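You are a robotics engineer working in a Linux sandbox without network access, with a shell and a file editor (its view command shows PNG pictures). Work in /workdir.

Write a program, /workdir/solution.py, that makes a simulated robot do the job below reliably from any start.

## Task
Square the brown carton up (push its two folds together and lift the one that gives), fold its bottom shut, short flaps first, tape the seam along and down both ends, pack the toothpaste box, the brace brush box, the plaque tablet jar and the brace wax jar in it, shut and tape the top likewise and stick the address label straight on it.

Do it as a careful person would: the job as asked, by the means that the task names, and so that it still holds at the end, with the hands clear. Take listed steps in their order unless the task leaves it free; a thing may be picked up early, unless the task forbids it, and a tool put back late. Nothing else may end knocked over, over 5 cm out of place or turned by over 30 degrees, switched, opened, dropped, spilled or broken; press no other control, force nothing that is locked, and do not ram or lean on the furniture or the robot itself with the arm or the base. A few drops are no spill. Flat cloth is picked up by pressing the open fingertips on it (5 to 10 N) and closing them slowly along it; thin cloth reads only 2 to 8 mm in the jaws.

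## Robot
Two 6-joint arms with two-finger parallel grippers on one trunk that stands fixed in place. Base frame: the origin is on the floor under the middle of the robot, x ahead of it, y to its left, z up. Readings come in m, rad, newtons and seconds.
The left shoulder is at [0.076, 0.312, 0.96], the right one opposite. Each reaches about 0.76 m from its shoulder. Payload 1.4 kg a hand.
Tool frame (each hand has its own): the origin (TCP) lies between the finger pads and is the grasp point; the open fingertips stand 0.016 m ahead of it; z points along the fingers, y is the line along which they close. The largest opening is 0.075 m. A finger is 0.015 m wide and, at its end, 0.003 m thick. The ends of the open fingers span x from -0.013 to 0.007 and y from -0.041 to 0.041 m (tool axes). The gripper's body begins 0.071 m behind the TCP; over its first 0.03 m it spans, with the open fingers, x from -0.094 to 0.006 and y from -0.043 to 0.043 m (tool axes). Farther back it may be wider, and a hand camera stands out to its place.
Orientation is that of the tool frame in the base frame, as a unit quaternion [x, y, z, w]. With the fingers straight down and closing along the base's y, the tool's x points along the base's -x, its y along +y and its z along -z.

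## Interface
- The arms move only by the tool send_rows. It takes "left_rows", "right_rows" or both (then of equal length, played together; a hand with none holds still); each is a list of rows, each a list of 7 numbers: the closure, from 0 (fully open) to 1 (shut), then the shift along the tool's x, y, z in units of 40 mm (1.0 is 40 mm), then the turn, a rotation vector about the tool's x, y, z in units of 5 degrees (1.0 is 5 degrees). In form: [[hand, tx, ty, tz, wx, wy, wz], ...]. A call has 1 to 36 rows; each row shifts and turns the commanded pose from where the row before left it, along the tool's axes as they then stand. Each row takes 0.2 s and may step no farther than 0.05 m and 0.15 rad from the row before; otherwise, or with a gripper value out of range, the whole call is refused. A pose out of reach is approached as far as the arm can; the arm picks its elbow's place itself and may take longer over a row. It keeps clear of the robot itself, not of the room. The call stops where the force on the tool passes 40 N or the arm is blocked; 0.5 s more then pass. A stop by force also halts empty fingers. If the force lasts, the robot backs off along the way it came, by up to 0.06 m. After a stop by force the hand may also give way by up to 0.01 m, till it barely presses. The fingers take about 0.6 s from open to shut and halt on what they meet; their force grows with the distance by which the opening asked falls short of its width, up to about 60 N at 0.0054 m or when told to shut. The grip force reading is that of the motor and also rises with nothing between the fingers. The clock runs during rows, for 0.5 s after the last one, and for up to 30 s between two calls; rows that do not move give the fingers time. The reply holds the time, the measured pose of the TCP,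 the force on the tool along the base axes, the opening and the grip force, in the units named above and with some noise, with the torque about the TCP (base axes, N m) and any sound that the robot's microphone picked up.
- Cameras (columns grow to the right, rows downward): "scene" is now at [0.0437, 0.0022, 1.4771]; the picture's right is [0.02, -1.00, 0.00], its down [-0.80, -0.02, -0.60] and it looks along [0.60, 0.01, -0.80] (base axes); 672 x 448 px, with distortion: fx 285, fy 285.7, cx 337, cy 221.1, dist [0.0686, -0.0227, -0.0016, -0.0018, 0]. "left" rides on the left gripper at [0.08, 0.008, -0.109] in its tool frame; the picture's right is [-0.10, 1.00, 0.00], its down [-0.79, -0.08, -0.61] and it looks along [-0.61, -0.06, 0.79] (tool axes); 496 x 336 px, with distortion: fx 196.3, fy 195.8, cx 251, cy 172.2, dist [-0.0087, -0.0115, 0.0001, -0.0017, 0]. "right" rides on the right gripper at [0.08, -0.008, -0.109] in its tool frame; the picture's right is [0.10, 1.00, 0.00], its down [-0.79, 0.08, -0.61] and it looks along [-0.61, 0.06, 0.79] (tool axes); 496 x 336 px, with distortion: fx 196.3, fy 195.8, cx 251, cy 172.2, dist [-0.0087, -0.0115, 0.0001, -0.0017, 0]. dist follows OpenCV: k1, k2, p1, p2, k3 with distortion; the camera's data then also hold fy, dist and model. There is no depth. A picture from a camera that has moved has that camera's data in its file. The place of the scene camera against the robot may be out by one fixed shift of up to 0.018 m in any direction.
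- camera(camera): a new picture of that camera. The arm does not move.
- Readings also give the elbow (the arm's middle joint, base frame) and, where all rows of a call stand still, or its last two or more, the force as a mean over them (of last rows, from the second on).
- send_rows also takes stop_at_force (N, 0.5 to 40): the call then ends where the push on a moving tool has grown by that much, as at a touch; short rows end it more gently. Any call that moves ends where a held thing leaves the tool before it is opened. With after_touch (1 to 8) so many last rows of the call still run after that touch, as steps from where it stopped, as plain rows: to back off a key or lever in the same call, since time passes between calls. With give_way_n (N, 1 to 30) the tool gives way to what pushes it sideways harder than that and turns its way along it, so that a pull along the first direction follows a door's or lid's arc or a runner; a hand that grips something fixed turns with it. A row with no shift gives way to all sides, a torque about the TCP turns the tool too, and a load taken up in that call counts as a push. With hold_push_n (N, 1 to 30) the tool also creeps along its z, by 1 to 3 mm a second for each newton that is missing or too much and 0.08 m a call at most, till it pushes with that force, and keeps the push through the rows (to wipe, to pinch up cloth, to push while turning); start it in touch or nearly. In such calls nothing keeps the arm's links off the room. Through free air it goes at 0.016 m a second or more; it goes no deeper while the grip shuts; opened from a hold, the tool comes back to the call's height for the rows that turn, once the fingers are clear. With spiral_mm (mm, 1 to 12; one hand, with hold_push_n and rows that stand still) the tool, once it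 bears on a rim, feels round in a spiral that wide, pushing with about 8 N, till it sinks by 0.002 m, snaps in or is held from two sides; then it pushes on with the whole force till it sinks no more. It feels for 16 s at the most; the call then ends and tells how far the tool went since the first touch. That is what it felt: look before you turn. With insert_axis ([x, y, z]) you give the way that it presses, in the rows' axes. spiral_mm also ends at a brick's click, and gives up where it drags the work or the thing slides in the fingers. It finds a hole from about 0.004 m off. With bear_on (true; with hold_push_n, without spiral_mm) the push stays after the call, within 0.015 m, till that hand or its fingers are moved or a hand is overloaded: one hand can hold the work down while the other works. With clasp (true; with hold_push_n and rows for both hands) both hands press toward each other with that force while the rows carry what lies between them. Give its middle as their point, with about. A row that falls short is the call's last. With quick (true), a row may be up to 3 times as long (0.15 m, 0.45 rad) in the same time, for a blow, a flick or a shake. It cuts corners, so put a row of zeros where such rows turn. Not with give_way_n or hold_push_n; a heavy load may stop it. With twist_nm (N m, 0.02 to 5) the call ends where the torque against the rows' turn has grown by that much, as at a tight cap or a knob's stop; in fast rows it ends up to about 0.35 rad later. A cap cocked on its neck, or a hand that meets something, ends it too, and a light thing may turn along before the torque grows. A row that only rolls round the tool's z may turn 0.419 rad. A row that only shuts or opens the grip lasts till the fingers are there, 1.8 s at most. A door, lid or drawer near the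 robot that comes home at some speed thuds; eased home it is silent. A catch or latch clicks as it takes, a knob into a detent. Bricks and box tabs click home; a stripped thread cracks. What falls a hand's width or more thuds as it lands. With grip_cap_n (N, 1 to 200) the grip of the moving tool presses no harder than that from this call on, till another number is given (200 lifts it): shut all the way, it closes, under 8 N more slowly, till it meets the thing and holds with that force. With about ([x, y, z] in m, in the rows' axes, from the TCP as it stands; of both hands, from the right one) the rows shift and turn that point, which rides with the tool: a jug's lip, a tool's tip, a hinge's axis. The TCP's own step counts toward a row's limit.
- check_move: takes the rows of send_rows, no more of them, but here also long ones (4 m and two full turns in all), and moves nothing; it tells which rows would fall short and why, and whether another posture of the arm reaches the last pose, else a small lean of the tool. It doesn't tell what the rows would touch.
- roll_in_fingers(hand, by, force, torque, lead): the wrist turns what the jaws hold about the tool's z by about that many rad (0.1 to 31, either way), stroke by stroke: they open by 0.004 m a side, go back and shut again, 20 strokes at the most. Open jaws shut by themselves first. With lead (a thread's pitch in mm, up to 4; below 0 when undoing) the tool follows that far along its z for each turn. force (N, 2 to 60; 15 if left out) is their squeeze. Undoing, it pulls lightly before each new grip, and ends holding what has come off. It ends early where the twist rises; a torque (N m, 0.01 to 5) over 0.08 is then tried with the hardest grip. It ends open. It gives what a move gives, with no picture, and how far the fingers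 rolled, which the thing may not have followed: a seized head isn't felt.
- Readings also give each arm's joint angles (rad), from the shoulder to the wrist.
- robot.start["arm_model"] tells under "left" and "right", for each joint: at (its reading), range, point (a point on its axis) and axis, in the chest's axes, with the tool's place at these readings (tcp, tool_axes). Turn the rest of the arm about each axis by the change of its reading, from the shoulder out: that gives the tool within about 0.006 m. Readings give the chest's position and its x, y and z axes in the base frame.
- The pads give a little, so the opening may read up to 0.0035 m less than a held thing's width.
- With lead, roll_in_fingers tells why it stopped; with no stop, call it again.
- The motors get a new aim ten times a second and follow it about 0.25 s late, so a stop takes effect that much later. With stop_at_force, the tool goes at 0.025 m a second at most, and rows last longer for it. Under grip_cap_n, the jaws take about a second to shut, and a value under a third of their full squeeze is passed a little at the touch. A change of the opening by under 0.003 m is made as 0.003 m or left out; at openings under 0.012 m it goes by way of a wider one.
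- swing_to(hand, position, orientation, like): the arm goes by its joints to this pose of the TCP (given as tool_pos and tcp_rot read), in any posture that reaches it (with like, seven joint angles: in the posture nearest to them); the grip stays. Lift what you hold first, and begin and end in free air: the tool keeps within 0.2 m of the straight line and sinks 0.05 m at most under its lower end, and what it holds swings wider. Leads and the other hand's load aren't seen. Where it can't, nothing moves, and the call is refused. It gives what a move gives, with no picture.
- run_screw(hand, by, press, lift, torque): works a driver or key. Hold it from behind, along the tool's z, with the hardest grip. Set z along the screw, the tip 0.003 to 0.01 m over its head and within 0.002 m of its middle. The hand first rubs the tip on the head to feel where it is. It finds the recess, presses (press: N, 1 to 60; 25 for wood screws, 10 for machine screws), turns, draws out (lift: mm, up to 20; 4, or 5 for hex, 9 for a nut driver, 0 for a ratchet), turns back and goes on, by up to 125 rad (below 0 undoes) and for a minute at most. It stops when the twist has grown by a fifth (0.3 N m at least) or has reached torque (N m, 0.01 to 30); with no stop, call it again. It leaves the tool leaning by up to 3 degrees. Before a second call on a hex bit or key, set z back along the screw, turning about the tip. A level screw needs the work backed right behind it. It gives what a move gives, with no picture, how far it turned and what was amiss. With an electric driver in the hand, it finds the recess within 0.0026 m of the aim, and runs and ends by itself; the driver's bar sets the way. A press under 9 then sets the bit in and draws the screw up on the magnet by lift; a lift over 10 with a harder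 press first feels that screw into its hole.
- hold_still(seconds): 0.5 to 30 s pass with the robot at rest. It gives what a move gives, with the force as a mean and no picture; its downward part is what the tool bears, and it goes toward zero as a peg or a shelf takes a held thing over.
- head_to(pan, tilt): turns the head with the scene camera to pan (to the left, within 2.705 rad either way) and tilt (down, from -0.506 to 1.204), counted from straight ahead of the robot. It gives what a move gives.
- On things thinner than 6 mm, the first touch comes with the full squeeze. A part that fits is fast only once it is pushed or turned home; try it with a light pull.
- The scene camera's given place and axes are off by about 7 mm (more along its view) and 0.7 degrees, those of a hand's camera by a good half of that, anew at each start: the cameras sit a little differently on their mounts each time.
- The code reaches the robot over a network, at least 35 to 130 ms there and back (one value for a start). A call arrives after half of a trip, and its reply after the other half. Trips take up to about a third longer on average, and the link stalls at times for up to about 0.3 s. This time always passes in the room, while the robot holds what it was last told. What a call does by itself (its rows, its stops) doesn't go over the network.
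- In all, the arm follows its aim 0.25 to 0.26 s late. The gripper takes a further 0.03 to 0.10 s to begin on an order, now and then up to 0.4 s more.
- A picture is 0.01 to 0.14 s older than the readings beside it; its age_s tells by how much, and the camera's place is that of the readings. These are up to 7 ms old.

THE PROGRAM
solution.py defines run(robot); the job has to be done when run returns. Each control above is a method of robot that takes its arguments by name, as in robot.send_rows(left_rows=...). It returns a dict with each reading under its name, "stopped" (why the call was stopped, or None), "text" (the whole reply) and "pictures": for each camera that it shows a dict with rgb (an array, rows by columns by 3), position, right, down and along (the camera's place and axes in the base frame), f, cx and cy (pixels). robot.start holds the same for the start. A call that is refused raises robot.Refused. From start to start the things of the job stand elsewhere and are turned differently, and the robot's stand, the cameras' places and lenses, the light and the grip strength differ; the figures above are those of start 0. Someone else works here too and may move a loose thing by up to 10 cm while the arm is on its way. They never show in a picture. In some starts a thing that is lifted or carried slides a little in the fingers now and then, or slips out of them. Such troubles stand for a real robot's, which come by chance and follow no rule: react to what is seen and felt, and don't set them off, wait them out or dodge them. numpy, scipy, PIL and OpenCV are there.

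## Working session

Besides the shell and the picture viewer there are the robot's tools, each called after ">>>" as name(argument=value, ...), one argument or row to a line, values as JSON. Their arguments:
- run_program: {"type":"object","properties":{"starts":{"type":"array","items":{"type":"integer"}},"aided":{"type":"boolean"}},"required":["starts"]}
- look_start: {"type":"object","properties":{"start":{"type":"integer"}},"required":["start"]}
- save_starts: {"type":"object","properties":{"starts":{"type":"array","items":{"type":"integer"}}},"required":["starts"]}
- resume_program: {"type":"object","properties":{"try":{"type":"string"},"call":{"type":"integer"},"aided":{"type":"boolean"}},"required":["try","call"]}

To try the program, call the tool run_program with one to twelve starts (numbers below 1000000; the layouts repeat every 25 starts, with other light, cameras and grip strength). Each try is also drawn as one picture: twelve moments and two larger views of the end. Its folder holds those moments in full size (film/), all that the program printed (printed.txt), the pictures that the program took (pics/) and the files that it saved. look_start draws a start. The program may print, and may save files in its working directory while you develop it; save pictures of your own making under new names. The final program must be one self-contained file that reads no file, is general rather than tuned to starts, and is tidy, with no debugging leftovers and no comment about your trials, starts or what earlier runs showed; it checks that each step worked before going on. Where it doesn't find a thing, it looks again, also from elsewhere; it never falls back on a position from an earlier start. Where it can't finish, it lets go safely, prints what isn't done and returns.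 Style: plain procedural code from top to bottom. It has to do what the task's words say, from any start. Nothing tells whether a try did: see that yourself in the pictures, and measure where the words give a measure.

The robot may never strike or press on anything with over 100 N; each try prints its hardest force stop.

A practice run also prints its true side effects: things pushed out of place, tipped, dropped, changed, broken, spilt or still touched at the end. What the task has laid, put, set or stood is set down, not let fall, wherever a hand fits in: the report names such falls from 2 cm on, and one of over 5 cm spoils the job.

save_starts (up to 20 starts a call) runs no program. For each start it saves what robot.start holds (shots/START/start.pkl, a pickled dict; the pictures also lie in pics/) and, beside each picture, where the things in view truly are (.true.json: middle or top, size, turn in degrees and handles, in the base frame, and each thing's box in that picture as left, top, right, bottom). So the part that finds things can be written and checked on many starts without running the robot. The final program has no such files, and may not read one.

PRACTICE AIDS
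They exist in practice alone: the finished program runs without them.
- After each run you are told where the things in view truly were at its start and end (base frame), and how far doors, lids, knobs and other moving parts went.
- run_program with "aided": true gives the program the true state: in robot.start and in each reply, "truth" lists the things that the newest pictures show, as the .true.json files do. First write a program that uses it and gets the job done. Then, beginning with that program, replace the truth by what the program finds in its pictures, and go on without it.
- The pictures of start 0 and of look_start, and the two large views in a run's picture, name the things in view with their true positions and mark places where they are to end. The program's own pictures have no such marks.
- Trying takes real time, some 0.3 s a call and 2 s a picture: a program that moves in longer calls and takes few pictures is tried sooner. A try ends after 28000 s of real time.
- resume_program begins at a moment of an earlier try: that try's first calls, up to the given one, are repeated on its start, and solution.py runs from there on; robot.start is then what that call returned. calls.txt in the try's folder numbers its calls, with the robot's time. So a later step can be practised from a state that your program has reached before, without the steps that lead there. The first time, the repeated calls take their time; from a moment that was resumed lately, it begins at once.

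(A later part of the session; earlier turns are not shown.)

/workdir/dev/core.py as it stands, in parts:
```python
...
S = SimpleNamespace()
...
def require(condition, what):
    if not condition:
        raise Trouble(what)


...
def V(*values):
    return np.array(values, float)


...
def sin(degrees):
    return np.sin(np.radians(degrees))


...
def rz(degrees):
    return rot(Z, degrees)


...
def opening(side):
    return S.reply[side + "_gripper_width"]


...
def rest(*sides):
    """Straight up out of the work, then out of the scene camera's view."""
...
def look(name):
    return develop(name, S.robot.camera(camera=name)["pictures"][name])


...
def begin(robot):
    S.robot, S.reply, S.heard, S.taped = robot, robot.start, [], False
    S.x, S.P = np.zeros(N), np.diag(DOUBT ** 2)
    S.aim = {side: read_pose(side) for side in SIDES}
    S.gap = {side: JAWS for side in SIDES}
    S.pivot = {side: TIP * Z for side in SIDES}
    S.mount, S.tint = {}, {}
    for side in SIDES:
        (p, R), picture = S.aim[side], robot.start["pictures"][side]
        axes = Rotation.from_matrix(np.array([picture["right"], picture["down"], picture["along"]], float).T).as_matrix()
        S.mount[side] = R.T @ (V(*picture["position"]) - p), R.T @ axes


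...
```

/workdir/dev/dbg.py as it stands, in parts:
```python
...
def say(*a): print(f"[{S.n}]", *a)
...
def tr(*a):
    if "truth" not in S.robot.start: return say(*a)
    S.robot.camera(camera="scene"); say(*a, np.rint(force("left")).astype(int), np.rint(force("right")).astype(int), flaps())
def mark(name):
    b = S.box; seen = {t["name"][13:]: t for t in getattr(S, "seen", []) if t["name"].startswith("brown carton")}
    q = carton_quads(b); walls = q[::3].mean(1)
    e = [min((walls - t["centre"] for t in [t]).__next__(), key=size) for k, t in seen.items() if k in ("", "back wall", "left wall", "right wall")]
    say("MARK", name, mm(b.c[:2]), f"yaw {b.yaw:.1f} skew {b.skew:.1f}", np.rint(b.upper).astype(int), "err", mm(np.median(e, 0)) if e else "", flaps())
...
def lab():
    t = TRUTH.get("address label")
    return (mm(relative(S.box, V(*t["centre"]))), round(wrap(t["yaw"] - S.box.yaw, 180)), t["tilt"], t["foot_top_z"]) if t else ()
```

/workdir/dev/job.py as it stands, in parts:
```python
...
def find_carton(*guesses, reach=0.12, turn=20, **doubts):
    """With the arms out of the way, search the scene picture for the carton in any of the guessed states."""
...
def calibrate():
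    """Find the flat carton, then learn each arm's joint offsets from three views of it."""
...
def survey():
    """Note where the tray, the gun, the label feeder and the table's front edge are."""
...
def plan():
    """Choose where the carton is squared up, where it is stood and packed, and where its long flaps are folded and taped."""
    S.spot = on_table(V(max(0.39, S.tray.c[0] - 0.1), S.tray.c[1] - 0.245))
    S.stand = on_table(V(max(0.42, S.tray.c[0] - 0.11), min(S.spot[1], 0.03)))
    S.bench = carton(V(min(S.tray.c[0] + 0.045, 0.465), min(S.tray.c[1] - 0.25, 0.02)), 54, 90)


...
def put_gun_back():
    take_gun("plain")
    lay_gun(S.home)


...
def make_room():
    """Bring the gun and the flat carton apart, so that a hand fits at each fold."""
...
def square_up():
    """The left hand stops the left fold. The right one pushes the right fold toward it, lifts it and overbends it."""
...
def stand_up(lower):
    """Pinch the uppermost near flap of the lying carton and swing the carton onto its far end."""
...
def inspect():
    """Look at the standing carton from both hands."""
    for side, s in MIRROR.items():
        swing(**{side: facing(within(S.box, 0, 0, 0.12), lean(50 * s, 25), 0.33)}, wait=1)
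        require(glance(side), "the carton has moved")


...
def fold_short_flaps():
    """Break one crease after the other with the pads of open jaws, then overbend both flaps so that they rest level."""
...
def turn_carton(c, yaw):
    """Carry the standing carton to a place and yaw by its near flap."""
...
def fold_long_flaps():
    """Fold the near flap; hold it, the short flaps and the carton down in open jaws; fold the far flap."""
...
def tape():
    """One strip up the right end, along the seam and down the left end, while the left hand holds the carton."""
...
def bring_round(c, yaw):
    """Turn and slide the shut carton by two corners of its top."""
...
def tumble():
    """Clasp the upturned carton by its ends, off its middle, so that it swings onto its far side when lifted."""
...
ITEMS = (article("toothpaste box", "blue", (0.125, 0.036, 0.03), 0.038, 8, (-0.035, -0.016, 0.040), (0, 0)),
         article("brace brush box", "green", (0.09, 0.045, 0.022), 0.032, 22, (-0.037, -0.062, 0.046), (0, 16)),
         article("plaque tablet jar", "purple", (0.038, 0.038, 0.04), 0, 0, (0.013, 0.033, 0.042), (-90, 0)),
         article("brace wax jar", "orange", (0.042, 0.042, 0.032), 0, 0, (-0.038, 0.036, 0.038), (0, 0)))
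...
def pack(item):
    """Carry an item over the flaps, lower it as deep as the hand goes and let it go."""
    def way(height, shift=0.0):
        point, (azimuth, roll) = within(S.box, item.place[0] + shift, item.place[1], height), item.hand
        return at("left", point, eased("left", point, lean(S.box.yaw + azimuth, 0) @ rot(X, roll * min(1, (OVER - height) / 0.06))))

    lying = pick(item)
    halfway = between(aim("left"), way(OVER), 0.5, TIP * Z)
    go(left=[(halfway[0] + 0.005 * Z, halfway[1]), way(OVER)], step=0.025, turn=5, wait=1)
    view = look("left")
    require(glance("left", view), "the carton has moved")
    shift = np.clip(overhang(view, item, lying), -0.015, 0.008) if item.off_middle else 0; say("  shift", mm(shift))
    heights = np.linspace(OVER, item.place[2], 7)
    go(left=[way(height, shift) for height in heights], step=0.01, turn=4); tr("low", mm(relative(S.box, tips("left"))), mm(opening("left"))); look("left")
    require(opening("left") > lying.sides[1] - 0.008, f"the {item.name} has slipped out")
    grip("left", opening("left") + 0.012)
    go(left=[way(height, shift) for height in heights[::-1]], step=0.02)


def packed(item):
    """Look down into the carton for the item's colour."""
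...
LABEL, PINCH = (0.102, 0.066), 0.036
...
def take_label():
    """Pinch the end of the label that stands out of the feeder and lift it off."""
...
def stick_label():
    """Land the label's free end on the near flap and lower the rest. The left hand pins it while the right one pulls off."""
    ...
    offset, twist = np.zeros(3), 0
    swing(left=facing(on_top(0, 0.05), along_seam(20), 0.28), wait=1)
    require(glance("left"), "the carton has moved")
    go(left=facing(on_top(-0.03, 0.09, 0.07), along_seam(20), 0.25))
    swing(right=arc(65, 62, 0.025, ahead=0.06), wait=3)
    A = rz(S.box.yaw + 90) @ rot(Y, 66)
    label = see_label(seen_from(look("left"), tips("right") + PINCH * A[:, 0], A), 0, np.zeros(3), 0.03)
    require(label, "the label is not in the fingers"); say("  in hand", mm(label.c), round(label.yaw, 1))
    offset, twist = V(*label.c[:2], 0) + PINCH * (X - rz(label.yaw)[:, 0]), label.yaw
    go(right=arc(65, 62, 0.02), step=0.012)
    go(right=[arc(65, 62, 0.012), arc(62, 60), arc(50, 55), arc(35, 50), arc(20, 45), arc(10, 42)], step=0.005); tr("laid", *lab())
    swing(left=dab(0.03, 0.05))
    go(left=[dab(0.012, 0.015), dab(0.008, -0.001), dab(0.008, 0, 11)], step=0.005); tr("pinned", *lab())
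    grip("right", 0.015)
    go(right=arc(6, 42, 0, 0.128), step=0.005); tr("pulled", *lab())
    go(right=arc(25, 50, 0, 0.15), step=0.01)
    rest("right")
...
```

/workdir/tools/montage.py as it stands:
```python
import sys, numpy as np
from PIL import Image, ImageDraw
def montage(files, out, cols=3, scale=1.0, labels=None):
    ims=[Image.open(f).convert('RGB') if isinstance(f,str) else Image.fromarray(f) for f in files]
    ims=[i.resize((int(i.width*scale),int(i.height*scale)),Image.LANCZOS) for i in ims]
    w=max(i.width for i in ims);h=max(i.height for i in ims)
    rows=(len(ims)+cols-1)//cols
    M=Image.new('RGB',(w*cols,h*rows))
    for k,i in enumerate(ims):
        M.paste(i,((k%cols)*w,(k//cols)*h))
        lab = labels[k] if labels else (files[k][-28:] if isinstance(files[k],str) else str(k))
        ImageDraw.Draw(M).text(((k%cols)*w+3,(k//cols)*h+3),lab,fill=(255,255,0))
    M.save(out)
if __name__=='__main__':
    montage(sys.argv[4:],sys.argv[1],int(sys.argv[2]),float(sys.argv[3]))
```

```bash
cd /workdir && cat dev/dbg.py tools/mk2.py dev/o.py dev/e1.py
```

```text
# ================================================================ development harness
import pickle, base64, zlib, time, copy
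np.set_printoptions(precision=3, suppress=True, linewidth=200)
SNAP = {}; TRUTH = {}; PICS = []; MASKS = []
def snapshot():
    d = {k: v for k, v in vars(S).items() if k not in ("robot", "view", "seen")}
    d["reply"] = {k: v for k, v in S.reply.items() if k.startswith(("left", "right", "text"))}
    return pickle.dumps(d)
class Counted:
    def __init__(s, r): s._r = r; s.Refused = r.Refused; s.start = r.start
    def __getattr__(s, k):
        f = getattr(s._r, k)
        def g(**kw):
            SNAP[S.n] = snapshot(); S.n += 1
            r = f(**kw)
            if r.get("truth"):
                S.seen = r["truth"]
                for t in r["truth"]: TRUTH[t["name"]] = t
            if k == "camera":
                P = dict(r["pictures"][kw["camera"]]); P["rgb"] = cv2.imencode(".png", P["rgb"])[1]
                PICS.append(dict(n=S.n, name=kw["camera"], P=P, truth=r.get("truth"), S=SNAP[S.n - 1]))
            if k == "send_rows":
                odd = [l for l in r["text"].split("\n") if l and not l.startswith(("left_", "right_", "chest", "head", "t:", "left joints", "right joints", "heard: rip", "heard: snap", "truth"))]
                if r["stopped"] or odd: print(f"[{S.n}] !!", r["stopped"] or "", " / ".join(odd)[:300])
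            return r
        return g
def mm(v): return np.rint(1000 * np.asarray(v)).astype(int)
def force(side): return V(*S.reply[side + "_contact_force"])
def say(*a): print(f"[{S.n}]", *a)
def flaps():
    tr = {t["name"][13:]: t for t in getattr(S, "seen", []) if t["name"].startswith("brown carton")}
    out = " ".join(f"{''.join(w[0] for w in k.split()).upper()}={t['now']:.0f}" for k, t in sorted(tr.items()) if "now" in t and abs(t["now"]) >= 1.5 and k not in ("back wall", "right wall") and not ("bottom" in k and t["now"] > 89.4 and getattr(S, "round", 0) == 1))
    if "" in tr: out += f" |{mm(tr['']['centre'])} {tr['']['yaw']:.0f} {tr['']['tilt']}"
    return out
def tr(*a):
    if "truth" not in S.robot.start: return say(*a)
    S.robot.camera(camera="scene"); say(*a, np.rint(force("left")).astype(int), np.rint(force("right")).astype(int), flaps())
def mark(name):
    b = S.box; seen = {t["name"][13:]: t for t in getattr(S, "seen", []) if t["name"].startswith("brown carton")}
    q = carton_quads(b); walls = q[::3].mean(1)
    e = [min((walls - t["centre"] for t in [t]).__next__(), key=size) for k, t in seen.items() if k in ("", "back wall", "left wall", "right wall")]
    say("MARK", name, mm(b.c[:2]), f"yaw {b.yaw:.1f} skew {b.skew:.1f}", np.rint(b.upper).astype(int), "err", mm(np.median(e, 0)) if e else "", flaps())
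_sight = sight
def sight(view, shape, brown=True):
    r = _sight(view, shape, brown)
    if view.name != "scene": say(f"  sight {view.name} {r.score:.0f}/{r.share:.2f}/{r.count}", mm(r.z[:3]), np.round(r.z[3:6], 1), mm(r.z[6:8] - S.x[N:N + 2]))
    return r
def run(robot):
    if BLOB:
        for k, v in pickle.loads(zlib.decompress(base64.b64decode(BLOB))).items(): setattr(S, k, v)
        S.reply = getattr(S, "reply", robot.start)
        if isinstance(S.heard, str): S.heard = []
    else: begin(robot)
    S.n = getattr(S, "n", 0); S.robot = Counted(robot)
    try: main()
    except Exception as e:
        import traceback; print("FAILED", repr(e), [f"{f.name}:{f.lineno}" for f in traceback.extract_tb(e.__traceback__)][1:])
    finally:
        SNAP[S.n] = snapshot(); pickle.dump(SNAP, open("snap.pkl", "wb")); pickle.dump(PICS, open("pics.pkl", "wb"))
def peek(side):
    """true minus calibrated reading of the tips, by the hand camera"""
    v = look(side); b = S.box; prior = np.diag(np.r_[[0.006] * 3, [2] * 3, [1e-4] * 2, 0.01, 2, [25] * 4] ** 2)
    t = {k["name"][13:]: k for k in S.seen if k["name"].startswith("brown carton")}
    r = fit(v, shape_of(b), np.zeros(14), prior); d = r.z[:3] + np.cross(np.radians(r.z[3:6]), tips(side) - v.p)
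    say("  peek", side, f"{r.share:.2f}/{r.count}", mm(rz(b.yaw).T @ d), np.round(r.z[3:6], 1), np.rint(r.z[9:]))
def show_tape():
    b = S.box; h = on_top(0, 0)[2] - TABLE
    swing(left=facing(within(b, 0, 0.1, h - 0.01), lean(b.yaw - 90 - 25, 40, -30), 0.2), wait=1); look("left"); rest()
    swing(right=facing(within(b, 0, -0.1, h - 0.01), lean(b.yaw + 90 - 60, 40, -30), 0.2), wait=1); look("right"); rest()
def where():
    h = "".join(w[0] for w in S.heard)
    return mm(relative(S.box, held_gun()[0] - on_top(0, 0) + S.box.c)), h
def lab():
    t = TRUTH.get("address label")
    return (mm(relative(S.box, V(*t["centre"]))), round(wrap(t["yaw"] - S.box.yaw, 180)), t["tilt"], t["foot_top_z"]) if t else ()
import sys,glob,base64,zlib,os,pickle,re
# mk2.py exp.py [run call [start]]
os.chdir('/workdir')
src=open('dev/core.py').read()+(open('dev/job.py').read() if os.path.exists('dev/job.py') else '')
src=src.replace('\ndef run(robot):','\ndef final_run(robot):')
blob=None
if len(sys.argv)>2:
    d=sorted(glob.glob(f'runs/{int(sys.argv[2]):03d}_'+(f'start{sys.argv[4]}' if len(sys.argv)>4 else '*')))[0]
    blob=base64.b64encode(zlib.compress(pickle.load(open(d+'/snap.pkl','rb'))[int(sys.argv[3])])); print('resume',d,sys.argv[3])
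src+='BLOB = %r\n'%blob+open('dev/dbg.py').read()+open(sys.argv[1]).read()
compile(src,'s','exec'); open('solution.py','w').write(src)
"""offline: core + job + helpers"""
import sys,os,glob,pickle,time
sys.path[:0]=['/workdir/dev','/workdir/tools']
BLOB=None
exec(open('/workdir/dev/core.py').read()+(open('/workdir/dev/job.py').read() if os.path.exists('/workdir/dev/job.py') else '')+open('/workdir/dev/dbg.py').read())
from montage import montage
loud=sight; sight=_sight
S.x=np.zeros(N); S.P=np.diag(DOUBT**2); S.n=0
def rundir(n,st=None): return sorted(glob.glob(f'/workdir/runs/{int(n):03d}_'+('*' if st is None else f'start{st}')))[0]
def pics(n,st=None):
    D=pickle.load(open(rundir(n,st)+'/pics.pkl','rb'))
    for d in D: d['P']['rgb']=cv2.imdecode(d['P']['rgb'],1); d['T']={t['name']:t for t in d['truth'] or []}
    return D
def state(d):
    for k,v in pickle.loads(d['S']).items(): setattr(S,k,v)
def draw(view,shape,z,im=None,col=(0,255,255),zoom=2):
    im=cv2.resize(view.rgb,None,fx=zoom,fy=zoom,interpolation=cv2.INTER_CUBIC) if im is None else im
    place,_=outline(view,shape,z,8/zoom)
    for u in place(z): cv2.circle(im,tuple(np.rint(((u+0.5)*zoom-0.5)*16).astype(int)),14,col,-1,cv2.LINE_AA,4)
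    return im
def refit(d,zoom=1,crop=None):
    state(d); v=develop(d['name'],d['P']); r=sight(v,shape_of(S.guess)); im=cv2.resize(v.rgb,None,fx=zoom,fy=zoom,interpolation=cv2.INTER_CUBIC)
    place,normal=outline(v,shape_of(S.guess),r.z,6 if d['name']!='scene' else 3.5); uv=place(r.z); e,dark=edge_strength(v,uv,normal,6,True)
    m=2.5*1.5*gaussian_filter1d(e,1.5,1,mode='constant')[:,12]
    for u,a,k in zip(uv,m,dark[:,12]): cv2.circle(im,tuple(np.rint(((u+0.5)*zoom-0.5)*16).astype(int)),16,(0,0,255) if k else (0,255,0) if a>0.12 else (255,255,0) if a>0.05 else (255,0,0),-1,cv2.LINE_AA,4)
    print(d['n'],d['name'],f'{r.score:.0f}/{r.share:.2f}/{r.count}',mm(r.z[:3]),np.round(r.z[3:6],1),np.round(r.z[6:]*[1e3,1e3,1,1,1,1,1,1],1))
    return im if crop is None else im[crop[1]*zoom:crop[3]*zoom,crop[0]*zoom:crop[2]*zoom]
def main():
    S.round = 1; plan()
    stick_label(); tr("done", *lab())
    swing(left=facing(on_top(-0.03, 0), along_seam(10), 0.22), wait=1); v = look("left"); glance("left", v)
    l = see_label(v, on_top(0, 0)[2] - TABLE, on_top(-0.03, 0), 0.05, S.box.yaw + 90); say(l and (mm(relative(S.box, l.c)), l.yaw - S.box.yaw)); rest()
```

```bash
cd /workdir && python3 - <<'E'
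import re
p='dev/job.py'; s=open(p).read()
s=s.replace('''; look("left")
    require(opening("left") > lying''','''
    require(opening("left") > lying''')
s=s.replace('''offset, twist = V(*label.c[:2], 0) + PINCH * (X - rz(label.yaw)[:, 0]), label.yaw''','''offset, twist = (label.c[1] - PINCH * sin(label.yaw)) * Y, label.yaw''')
open(p,'w').write(s)
p='dev/core.py'; s=open(p).read()
s=s.replace("S.robot, S.reply, S.heard, S.taped = robot, robot.start, [], False","S.robot, S.reply, S.heard, S.taped, S.grasp = robot, robot.start, [], False, None")
open(p,'w').write(s)
E
cat > dev/e2.py <<'E'
def main():
    rest(); S.robot.head_to(pan=0.0, tilt=1.05); calibrate(); survey(); plan(); mark("cal")
    make_room(); mark("room"); square_up(); mark("square"); stand_up(0); inspect(); mark("stand")
    fold_short_flaps(); mark("short"); turn_carton(S.bench.c, S.bench.yaw); mark("turn"); fold_long_flaps(); mark("long")
    tape(); mark("tape"); bring_round(S.bench.c, 0); mark("round"); tumble(); S.round = 1; mark("tumble"); stand_up(90); inspect(); mark("stand")
    for item in ITEMS:
        pack(item); say("packed", packed(item)); mark(item.name)
    find_carton(S.box, reach=0.04); inspect(); mark("filled")
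    fold_short_flaps(); mark("short"); turn_carton(S.bench.c, S.bench.yaw); mark("turn"); fold_long_flaps(); mark("long")
    tape(); mark("tape"); put_gun_back(); mark("gun"); take_label(); stick_label(); tr("done", *lab())
E
python3 tools/mk2.py dev/e2.py; cat tools/last.py tools/hp.py
```

```text
import sys,glob,os
sys.path.insert(0,'/workdir/tools')
from montage import montage
import argparse
ap=argparse.ArgumentParser();ap.add_argument('-r',default=None);ap.add_argument('-c',type=int,default=3);ap.add_argument('-s',type=float,default=1.0)
ap.add_argument('-k',default='');ap.add_argument('-a',type=int,default=0);ap.add_argument('-b',type=int,default=999);ap.add_argument('--crop',default=None);ap.add_argument('--film',action='store_true');ap.add_argument('-o',default='/workdir/tmp/m.png')
ap.add_argument('-i',default=None)
a=ap.parse_args()
runs=sorted(glob.glob('/workdir/runs/*'),key=lambda p:int(os.path.basename(p).split('_')[0]))
run=runs[-1] if a.r is None else [r for r in runs if int(os.path.basename(r).split('_')[0])==int(a.r)][0]
fs=sorted(glob.glob(run+('/film/*' if a.film else '/pics/*')+a.k+'*.png'),key=lambda p:int(os.path.basename(p).split('_')[0]))
if not a.film: fs=[f for f in fs if not os.path.basename(f).startswith('000')]
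fs=fs[a.a:a.b]
if a.i: fs=[fs[int(i)] for i in a.i.split(',')]
from PIL import Image;import numpy as np
ims=[]
for f in fs:
    im=Image.open(f).convert('RGB')
    if a.crop and ('scene' in f or a.film or a.k): im=im.crop(tuple(map(int,a.crop.split(','))))
    ims.append(np.array(im))
montage(ims,a.o,a.c,a.s,[os.path.basename(f)[:-4] for f in fs]);print(run,len(fs))
# hp.py run count [rot] [start] : last hand pictures
import sys
exec(open('/workdir/dev/o.py').read())
D=pics(sys.argv[1], sys.argv[4] if len(sys.argv)>4 else None); k=int(sys.argv[2]); r=int(sys.argv[3]) if len(sys.argv)>3 else 0
L=[d for d in D if d['name']!='scene'][-k:]
montage([np.ascontiguousarray(np.rot90(d['P']['rgb'],r)) for d in L],'/workdir/tmp/m.png',min(k,3),1.3 if k<3 else 1,[f"{d['n']} {d['name']}" for d in L])
```

>>> run_program(
  starts=[0],
  aided=true,
)

```text
start 0: the program ran to its end; ended at 206 s after 140 calls; force stops 0; side effects: pk carton left bottom is still touched; pk carton right bottom is still touched; picture: runs/086_start0/film.png
truly, at the start (base frame, m): brown carton middle [0.487, 0.011, 0.742], turned -85.0 degrees; toothpaste box middle [0.608, 0.24, 0.759], turned -90.0 degrees; brown carton inside top [0.443, 0.007, 0.813], turned -85.0 degrees; brace brush box middle [0.525, 0.24, 0.755], turned -90.0 degrees; plaque tablet jar middle [0.43, 0.28, 0.764], turned -90.0 degrees; brace wax jar middle [0.43, 0.202, 0.76], turned -90.0 degrees; address label middle [0.503, -0.472, 0.815], turned -88.0 degrees; brown carton back bottom flap middle [0.414, -0.136, 0.751], turned to 0.0 degrees (shut 90.0, open 0.0); brown carton front bottom flap middle [0.401, 0.003, 0.742], turned to 0.0 degrees (shut 90.0, open 0.0); brown carton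 left bottom flap middle [0.402, 0.034, 0.748], turned to 0.0 degrees (shut 90.0, open 0.0); folded teal t-shirt middle [0.494, 0.482, 0.792], turned -90.0 degrees; folded teal t-shirt middle [0.495, 0.483, 0.771], turned -89.0 degrees; brown carton back wall middle [0.5, -0.128, 0.751], turned to 178.0 degrees (shut 90.0, open 0.0); folded teal t-shirt middle [0.499, 0.476, 0.75], turned -91.0 degrees; brown carton left wall middle [0.485, 0.041, 0.748], turned to 2.0 degrees (shut 90.0, open 0.0); brown carton back top flap middle [0.586, -0.121, 0.751], turned to 0.0 degrees (shut 90.0, open 0.0)
truly, at the end (base frame, m): brown carton middle [0.347, 0.012, 0.861], turned -69.0 degrees; toothpaste box middle [0.609, 0.245, 0.759], turned -92.0 degrees; brown carton inside top [0.414, 0.037, 0.906], turned -69.0 degrees; brace brush box middle [0.526, 0.247, 0.755], turned -92.0 degrees; plaque tablet jar middle [0.432, 0.29, 0.764], turned -92.0 degrees; brace wax jar middle [0.43, 0.212, 0.76], turned -92.0 degrees; address label middle [0.503, -0.472, 0.815], turned -88.0 degrees; brown carton right bottom flap middle [0.452, -0.062, 0.942], turned to 18.6 degrees (shut 90.0, open 0.0); brown carton left bottom flap middle [0.386, 0.092, 0.933], turned to 45.9 degrees (shut 90.0, open 0.0); brown carton front bottom flap middle [0.341, 0.009, 0.947], turned to -10.0 degrees (shut 90.0, open 0.0); brown carton right wall middle [0.454, -0.073, 0.861], turned to 77.2 degrees (shut 90.0, open 0.0); brown carton back bottom flap middle [0.491, 0.034, 0.948], turned to -3.1 degrees (shut 90.0, open 0.0); brown carton left wall middle [0.383, 0.118, 0.861], turned to 77.2 degrees (shut 90.0, open 0.0); brown carton back wall middle [0.489, 0.033, 0.861], turned to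 102.8 degrees (shut 90.0, open 0.0); brown carton right top flap middle [0.454, -0.072, 0.779], turned to 0.9 degrees (shut 90.0, open 0.0); brown carton front top flap middle [0.348, 0.012, 0.775], turned to 0.6 degrees (shut 90.0, open 0.0)
truly, parts that move: brown carton back bottom flap turns from 90 (shut) to 0 (open) degrees: 0 at the start, -16 to 0.6 on the way, -3.1 at the end; brown carton front bottom flap turns from 90 (shut) to 0 (open) degrees: 0 at the start, -10 to 0.4 on the way, -10 at the end; brown carton left bottom flap turns from 90 (shut) to 0 (open) degrees: 0 at the start, 0 to 45.9 on the way, 45.9 at the end; brown carton back wall turns from 90 (shut) to 0 (open) degrees: 178 at the start, 54.7 to 178 on the way, 102.8 at the end; brown carton left wall turns from 90 (shut) to 0 (open) degrees: 2 at the start, 2 to 125.3 on the way, 77.2 at the end; brown carton back top flap turns from 90 (shut) to 0 (open) degrees: 0 at the start, 0 to 2.5 on the way, 0.9 at the end; brown carton left top flap turns from 90 (shut) to 0 (open) degrees: 0 at the start, -0.4 to 1.4 on the way, -0.4 at the end; brown carton front top flap turns from 90 (shut) to 0 (open) degrees: 0 at the start, 0 to 1.5 on the way, 0.6 at the end
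47/117 [ 1  1 -1] [-0.3  0.1  0.4] [-1  0]
[99]   sight right 51/0.40/102 [1 1 3] [-0.2 -0.   0. ] [0 0]
[99] MARK stand [413  20] yaw 10.4 skew 112.9 [-5  0  3  2] err [3 0 0] BBF=-3 FTF=2 LW=66 |[340  36 861] -79 90
[104] bend 3 6.0 19 [ 11 -65 228] [-18  74 206] [-1  4 -1] [ 0 -4  0] BBF=-3 LBF=4 LW=90 RBF=12 |[339   8 862] -81 90
[106] bend 3 6.0 31 [ 17 -54 224] [-18  75 204] [-2  2 -1] [-1 -4  3] BBF=-3 LBF=4 LW=90 RBF=20 |[343   7 861] -79 90
[108] bend 3 5.2 38 [ 25 -51 218] [-18  79 204] [0 2 0] [-3 -5  4] BBF=-3 LBF=4 LW=88 RBF=24 |[345  12 861] -77 90
[110] bend 3 4.7 43 [ 33 -50 215] [-18  81 204] [-1  2 -1] [ 2 -2  5] BBF=-3 LBF=4 LW=85 RBF=24 |[348  14 861] -75 90
[112] bend 3 5.4 47 [ 33 -50 210] [-18  81 204] [ 0  2 -1] [ 0 -4  6] BBF=-3 LBF=4 LW=85 RBF=25 |[348  14 861] -75 90
[114] bend 3 6.2 50 [ 34 -49 207] [-18  81 204] [-1  2  0] [ 0 -4  7] BBF=-3 LBF=4 LW=85 RBF=28 |[348  14 861] -75 90
[116] bend 3 6.8 54 [ 35 -49 203] [-18  81 204] [0 2 1] [ 0 -2  7] BBF=-3 LBF=4 LW=85 RBF=32 |[348  14 861] -75 90
[118] bend 3 7.8 62 [ 35 -51 195] [-18  81 204] [0 1 0] [ 0 -5  7] BBF=-3 BTF=2 LBF=4 LW=85 RBF=34 |[348  14 861] -75 90
[122] bend 1 6.0 19 [-25  67 234] [ 20 -64 196] [0 3 2] [ 2 -4  0] BBF=-3 LBF=12 LW=77 RBF=18 |[348  13 861] -70 90
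[124] bend 1 6.0 28 [-27  58 231] [ 21 -65 196] [0 4 4] [ 0 -4 -1] BBF=-3 FBF=-2 LBF=20 LW=77 RBF=19 |[348  12 861] -69 90
[126] bend 1 5.4 32 [-28  54 229] [ 20 -65 196] [-1  6  6] [ 0 -3  0] BBF=-3 FBF=-3 LBF=25 LW=77 RBF=19 |[347  12 861] -69 90
[128] bend 1 6.5 37 [-28  49 227] [ 20 -65 196] [-1  5  6] [ 1 -3  0] BBF=-3 FBF=-5 LBF=30 LW=77 RBF=19 |[347  12 861] -69 90
[130] bend 1 7.2 41 [-29  45 224] [ 20 -65 196] [-2  4  6] [ 2 -2  0] BBF=-3 FBF=-6 LBF=35 LW=77 RBF=19 |[347  12 861] -69 90
[132] bend 1 8.0 44 [-29  42 222] [ 20 -65 196] [-1  4  8] [ 1 -4  1] BBF=-3 FBF=-8 LBF=40 LW=77 RBF=19 |[347  12 861] -69 90
[134] bend 1 8.6 48 [-29  39 219] [ 20 -65 196] [1 4 9] [ 1 -2  2] BBF=-3 FBF=-10 LBF=44 LW=77 RBF=19 |[347  12 861] -69 90
[136] bend 1 8.1 49 [-29  39 218] [ 20 -65 196] [-1  3  9] [-1 -3  0] BBF=-3 FBF=-10 LBF=46 LW=77 RBF=19 |[347  12 861] -69 90
[138] bend 1 7.9 49 [-29  39 218] [ 20 -65 196] [1 4 8] [ 0 -2 -1] BBF=-3 FBF=-10 LBF=46 LW=77 RBF=19 |[347  12 861] -69 90
[140] bend 1 7.9 49 [-29  39 218] [ 20 -65 196] [0 4 8] [ 0 -3  0] BBF=-3 FBF=-10 LBF=46 LW=77 RBF=19 |[347  12 861] -69 90
FAILED Trouble('a flap does not fold') ['main:1524', 'fold_short_flaps:1029', 'break_crease:1009']
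```

```bash
cd /workdir && head -60 runs/086_start0/printed.txt
```

```text
[3]   scene ['44/54', '46/55', '46/55', '46/55', '41/49'] 0.71
[10]   sight left 40/0.37/67 [-1 -2  5] [-1.3 -0.2  1.1] [ 1 -3]
[10]   sight left 41/0.36/77 [0 1 2] [ 0.4 -0.1 -0. ] [0 0]
[10]   sight left 30/0.37/57 [1 3 1] [ 0.1 -0.4  0.1] [ 0 -1]
[17]   sight right 31/0.32/58 [-2  2 -2] [-0.1  1.9 -2.7] [-3  0]
[17]   sight right 35/0.36/66 [0 1 1] [ 0.2  0.4 -0.3] [0 0]
[17]   sight right 29/0.34/53 [ 0 -1  0] [-0.2 -0.1 -0.2] [0 0]
[17] MARK cal [488  15] yaw 4.3 skew 178.1 [0 0 0 0] err [1 4 0]  |[487  11 742] -85 0
[30]   scene ['47/56', '47/56', '47/55', '46/54', '43/52'] 0.72
[40]   scene ['43/52', '44/53', '45/54', '36/45', '41/50'] 0.61
[50]   scene ['43/53', '44/53', '43/52', '44/53', '39/49'] 0.64
[58] MARK room [413   0] yaw 0.0 skew 178.1 [0 0 0 0] err [-13   1   0] LW=2 |[421  -1 742] -86 0
[63] table [-36 114   4] [ -35 -265    1] [ 1  1 21] [-1  0  2] LW=2 |[421  -1 742] -86 0
[66] 2 [-36 113   5] [ -34 -235    2] [-1  5 20] [ 1 -5  0] LW=2 |[424  13 742] -87 0
[69] 10 [ -34 -229   22] [-2 13 21] [  0 -17   1] LW=10 |[425  14 742] -87 0
[71] 20 [ -34 -223   44] [-1 14 19] [  1 -14   3] LW=20 |[425  14 742] -87 0
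[73] 45 [ -34 -192   98] [ 0  8 18] [ 0 -8  4] LW=47 |[425  13 742] -87 0
[75] 95 [-41 -94 134] [ 0  5 14] [-1 -6  6] LW=91 |[426  10 742] -87 0
[78] 139 [-33  26 108] [-1  1 -1] [-1  2  6] LW=125 |[437  54 742] -91 0
[81]   scene ['33/54', '16/38', '31/50', '11/34', '34/54'] 0.60
[81] MARK square [432  18] yaw -2.7 skew 99.3 [-1  0 -1  0] err [ -3 -21   2] LW=66 |[435  47 742] -93 0
[83]   sight left 11/0.48/42 [-6 -1  5] [-0.9 -0.  -0. ] [4 1]
[87] pinched 0.0034 [ 0 -1  0] [1 0 0] BBF=-16 LW=53 |[428  67 756] -96 9
[89] hang [ 1  1 -1] [1 0 0] BBF=-5 LW=66 |[340  39 865] -80 91
[91] down [ 0 -1  7] [-1  0  0] BTF=2 LW=66 |[344  37 865] -79 92
[95]   scene ['29/55', '12/39', '11/38', '-9/20', '26/54'] 0.61
[97]   sight left 56/0.47/117 [ 1  1 -1] [-0.3  0.1  0.4] [-1  0]
[99]   sight right 51/0.40/102 [1 1 3] [-0.2 -0.   0. ] [0 0]
[99] MARK stand [413  20] yaw 10.4 skew 112.9 [-5  0  3  2] err [3 0 0] BBF=-3 FTF=2 LW=66 |[340  36 861] -79 90
[104] bend 3 6.0 19 [ 11 -65 228] [-18  74 206] [-1  4 -1] [ 0 -4  0] BBF=-3 LBF=4 LW=90 RBF=12 |[339   8 862] -81 90
[106] bend 3 6.0 31 [ 17 -54 224] [-18  75 204] [-2  2 -1] [-1 -4  3] BBF=-3 LBF=4 LW=90 RBF=20 |[343   7 861] -79 90
[108] bend 3 5.2 38 [ 25 -51 218] [-18  79 204] [0 2 0] [-3 -5  4] BBF=-3 LBF=4 LW=88 RBF=24 |[345  12 861] -77 90
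[110] bend 3 4.7 43 [ 33 -50 215] [-18  81 204] [-1  2 -1] [ 2 -2  5] BBF=-3 LBF=4 LW=85 RBF=24 |[348  14 861] -75 90
[112] bend 3 5.4 47 [ 33 -50 210] [-18  81 204] [ 0  2 -1] [ 0 -4  6] BBF=-3 LBF=4 LW=85 RBF=25 |[348  14 861] -75 90
[114] bend 3 6.2 50 [ 34 -49 207] [-18  81 204] [-1  2  0] [ 0 -4  7] BBF=-3 LBF=4 LW=85 RBF=28 |[348  14 861] -75 90
[116] bend 3 6.8 54 [ 35 -49 203] [-18  81 204] [0 2 1] [ 0 -2  7] BBF=-3 LBF=4 LW=85 RBF=32 |[348  14 861] -75 90
[118] bend 3 7.8 62 [ 35 -51 195] [-18  81 204] [0 1 0] [ 0 -5  7] BBF=-3 BTF=2 LBF=4 LW=85 RBF=34 |[348  14 861] -75 90
[122] bend 1 6.0 19 [-25  67 234] [ 20 -64 196] [0 3 2] [ 2 -4  0] BBF=-3 LBF=12 LW=77 RBF=18 |[348  13 861] -70 90
[124] bend 1 6.0 28 [-27  58 231] [ 21 -65 196] [0 4 4] [ 0 -4 -1] BBF=-3 FBF=-2 LBF=20 LW=77 RBF=19 |[348  12 861] -69 90
[126] bend 1 5.4 32 [-28  54 229] [ 20 -65 196] [-1  6  6] [ 0 -3  0] BBF=-3 FBF=-3 LBF=25 LW=77 RBF=19 |[347  12 861] -69 90
[128] bend 1 6.5 37 [-28  49 227] [ 20 -65 196] [-1  5  6] [ 1 -3  0] BBF=-3 FBF=-5 LBF=30 LW=77 RBF=19 |[347  12 861] -69 90
[130] bend 1 7.2 41 [-29  45 224] [ 20 -65 196] [-2  4  6] [ 2 -2  0] BBF=-3 FBF=-6 LBF=35 LW=77 RBF=19 |[347  12 861] -69 90
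[132] bend 1 8.0 44 [-29  42 222] [ 20 -65 196] [-1  4  8] [ 1 -4  1] BBF=-3 FBF=-8 LBF=40 LW=77 RBF=19 |[347  12 861] -69 90
[134] bend 1 8.6 48 [-29  39 219] [ 20 -65 196] [1 4 9] [ 1 -2  2] BBF=-3 FBF=-10 LBF=44 LW=77 RBF=19 |[347  12 861] -69 90
[136] bend 1 8.1 49 [-29  39 218] [ 20 -65 196] [-1  3  9] [-1 -3  0] BBF=-3 FBF=-10 LBF=46 LW=77 RBF=19 |[347  12 861] -69 90
[138] bend 1 7.9 49 [-29  39 218] [ 20 -65 196] [1 4 8] [ 0 -2 -1] BBF=-3 FBF=-10 LBF=46 LW=77 RBF=19 |[347  12 861] -69 90
[140] bend 1 7.9 49 [-29  39 218] [ 20 -65 196] [0 4 8] [ 0 -3  0] BBF=-3 FBF=-10 LBF=46 LW=77 RBF=19 |[347  12 861] -69 90
FAILED Trouble('a flap does not fold') ['main:1524', 'fold_short_flaps:1029', 'break_crease:1009']
```

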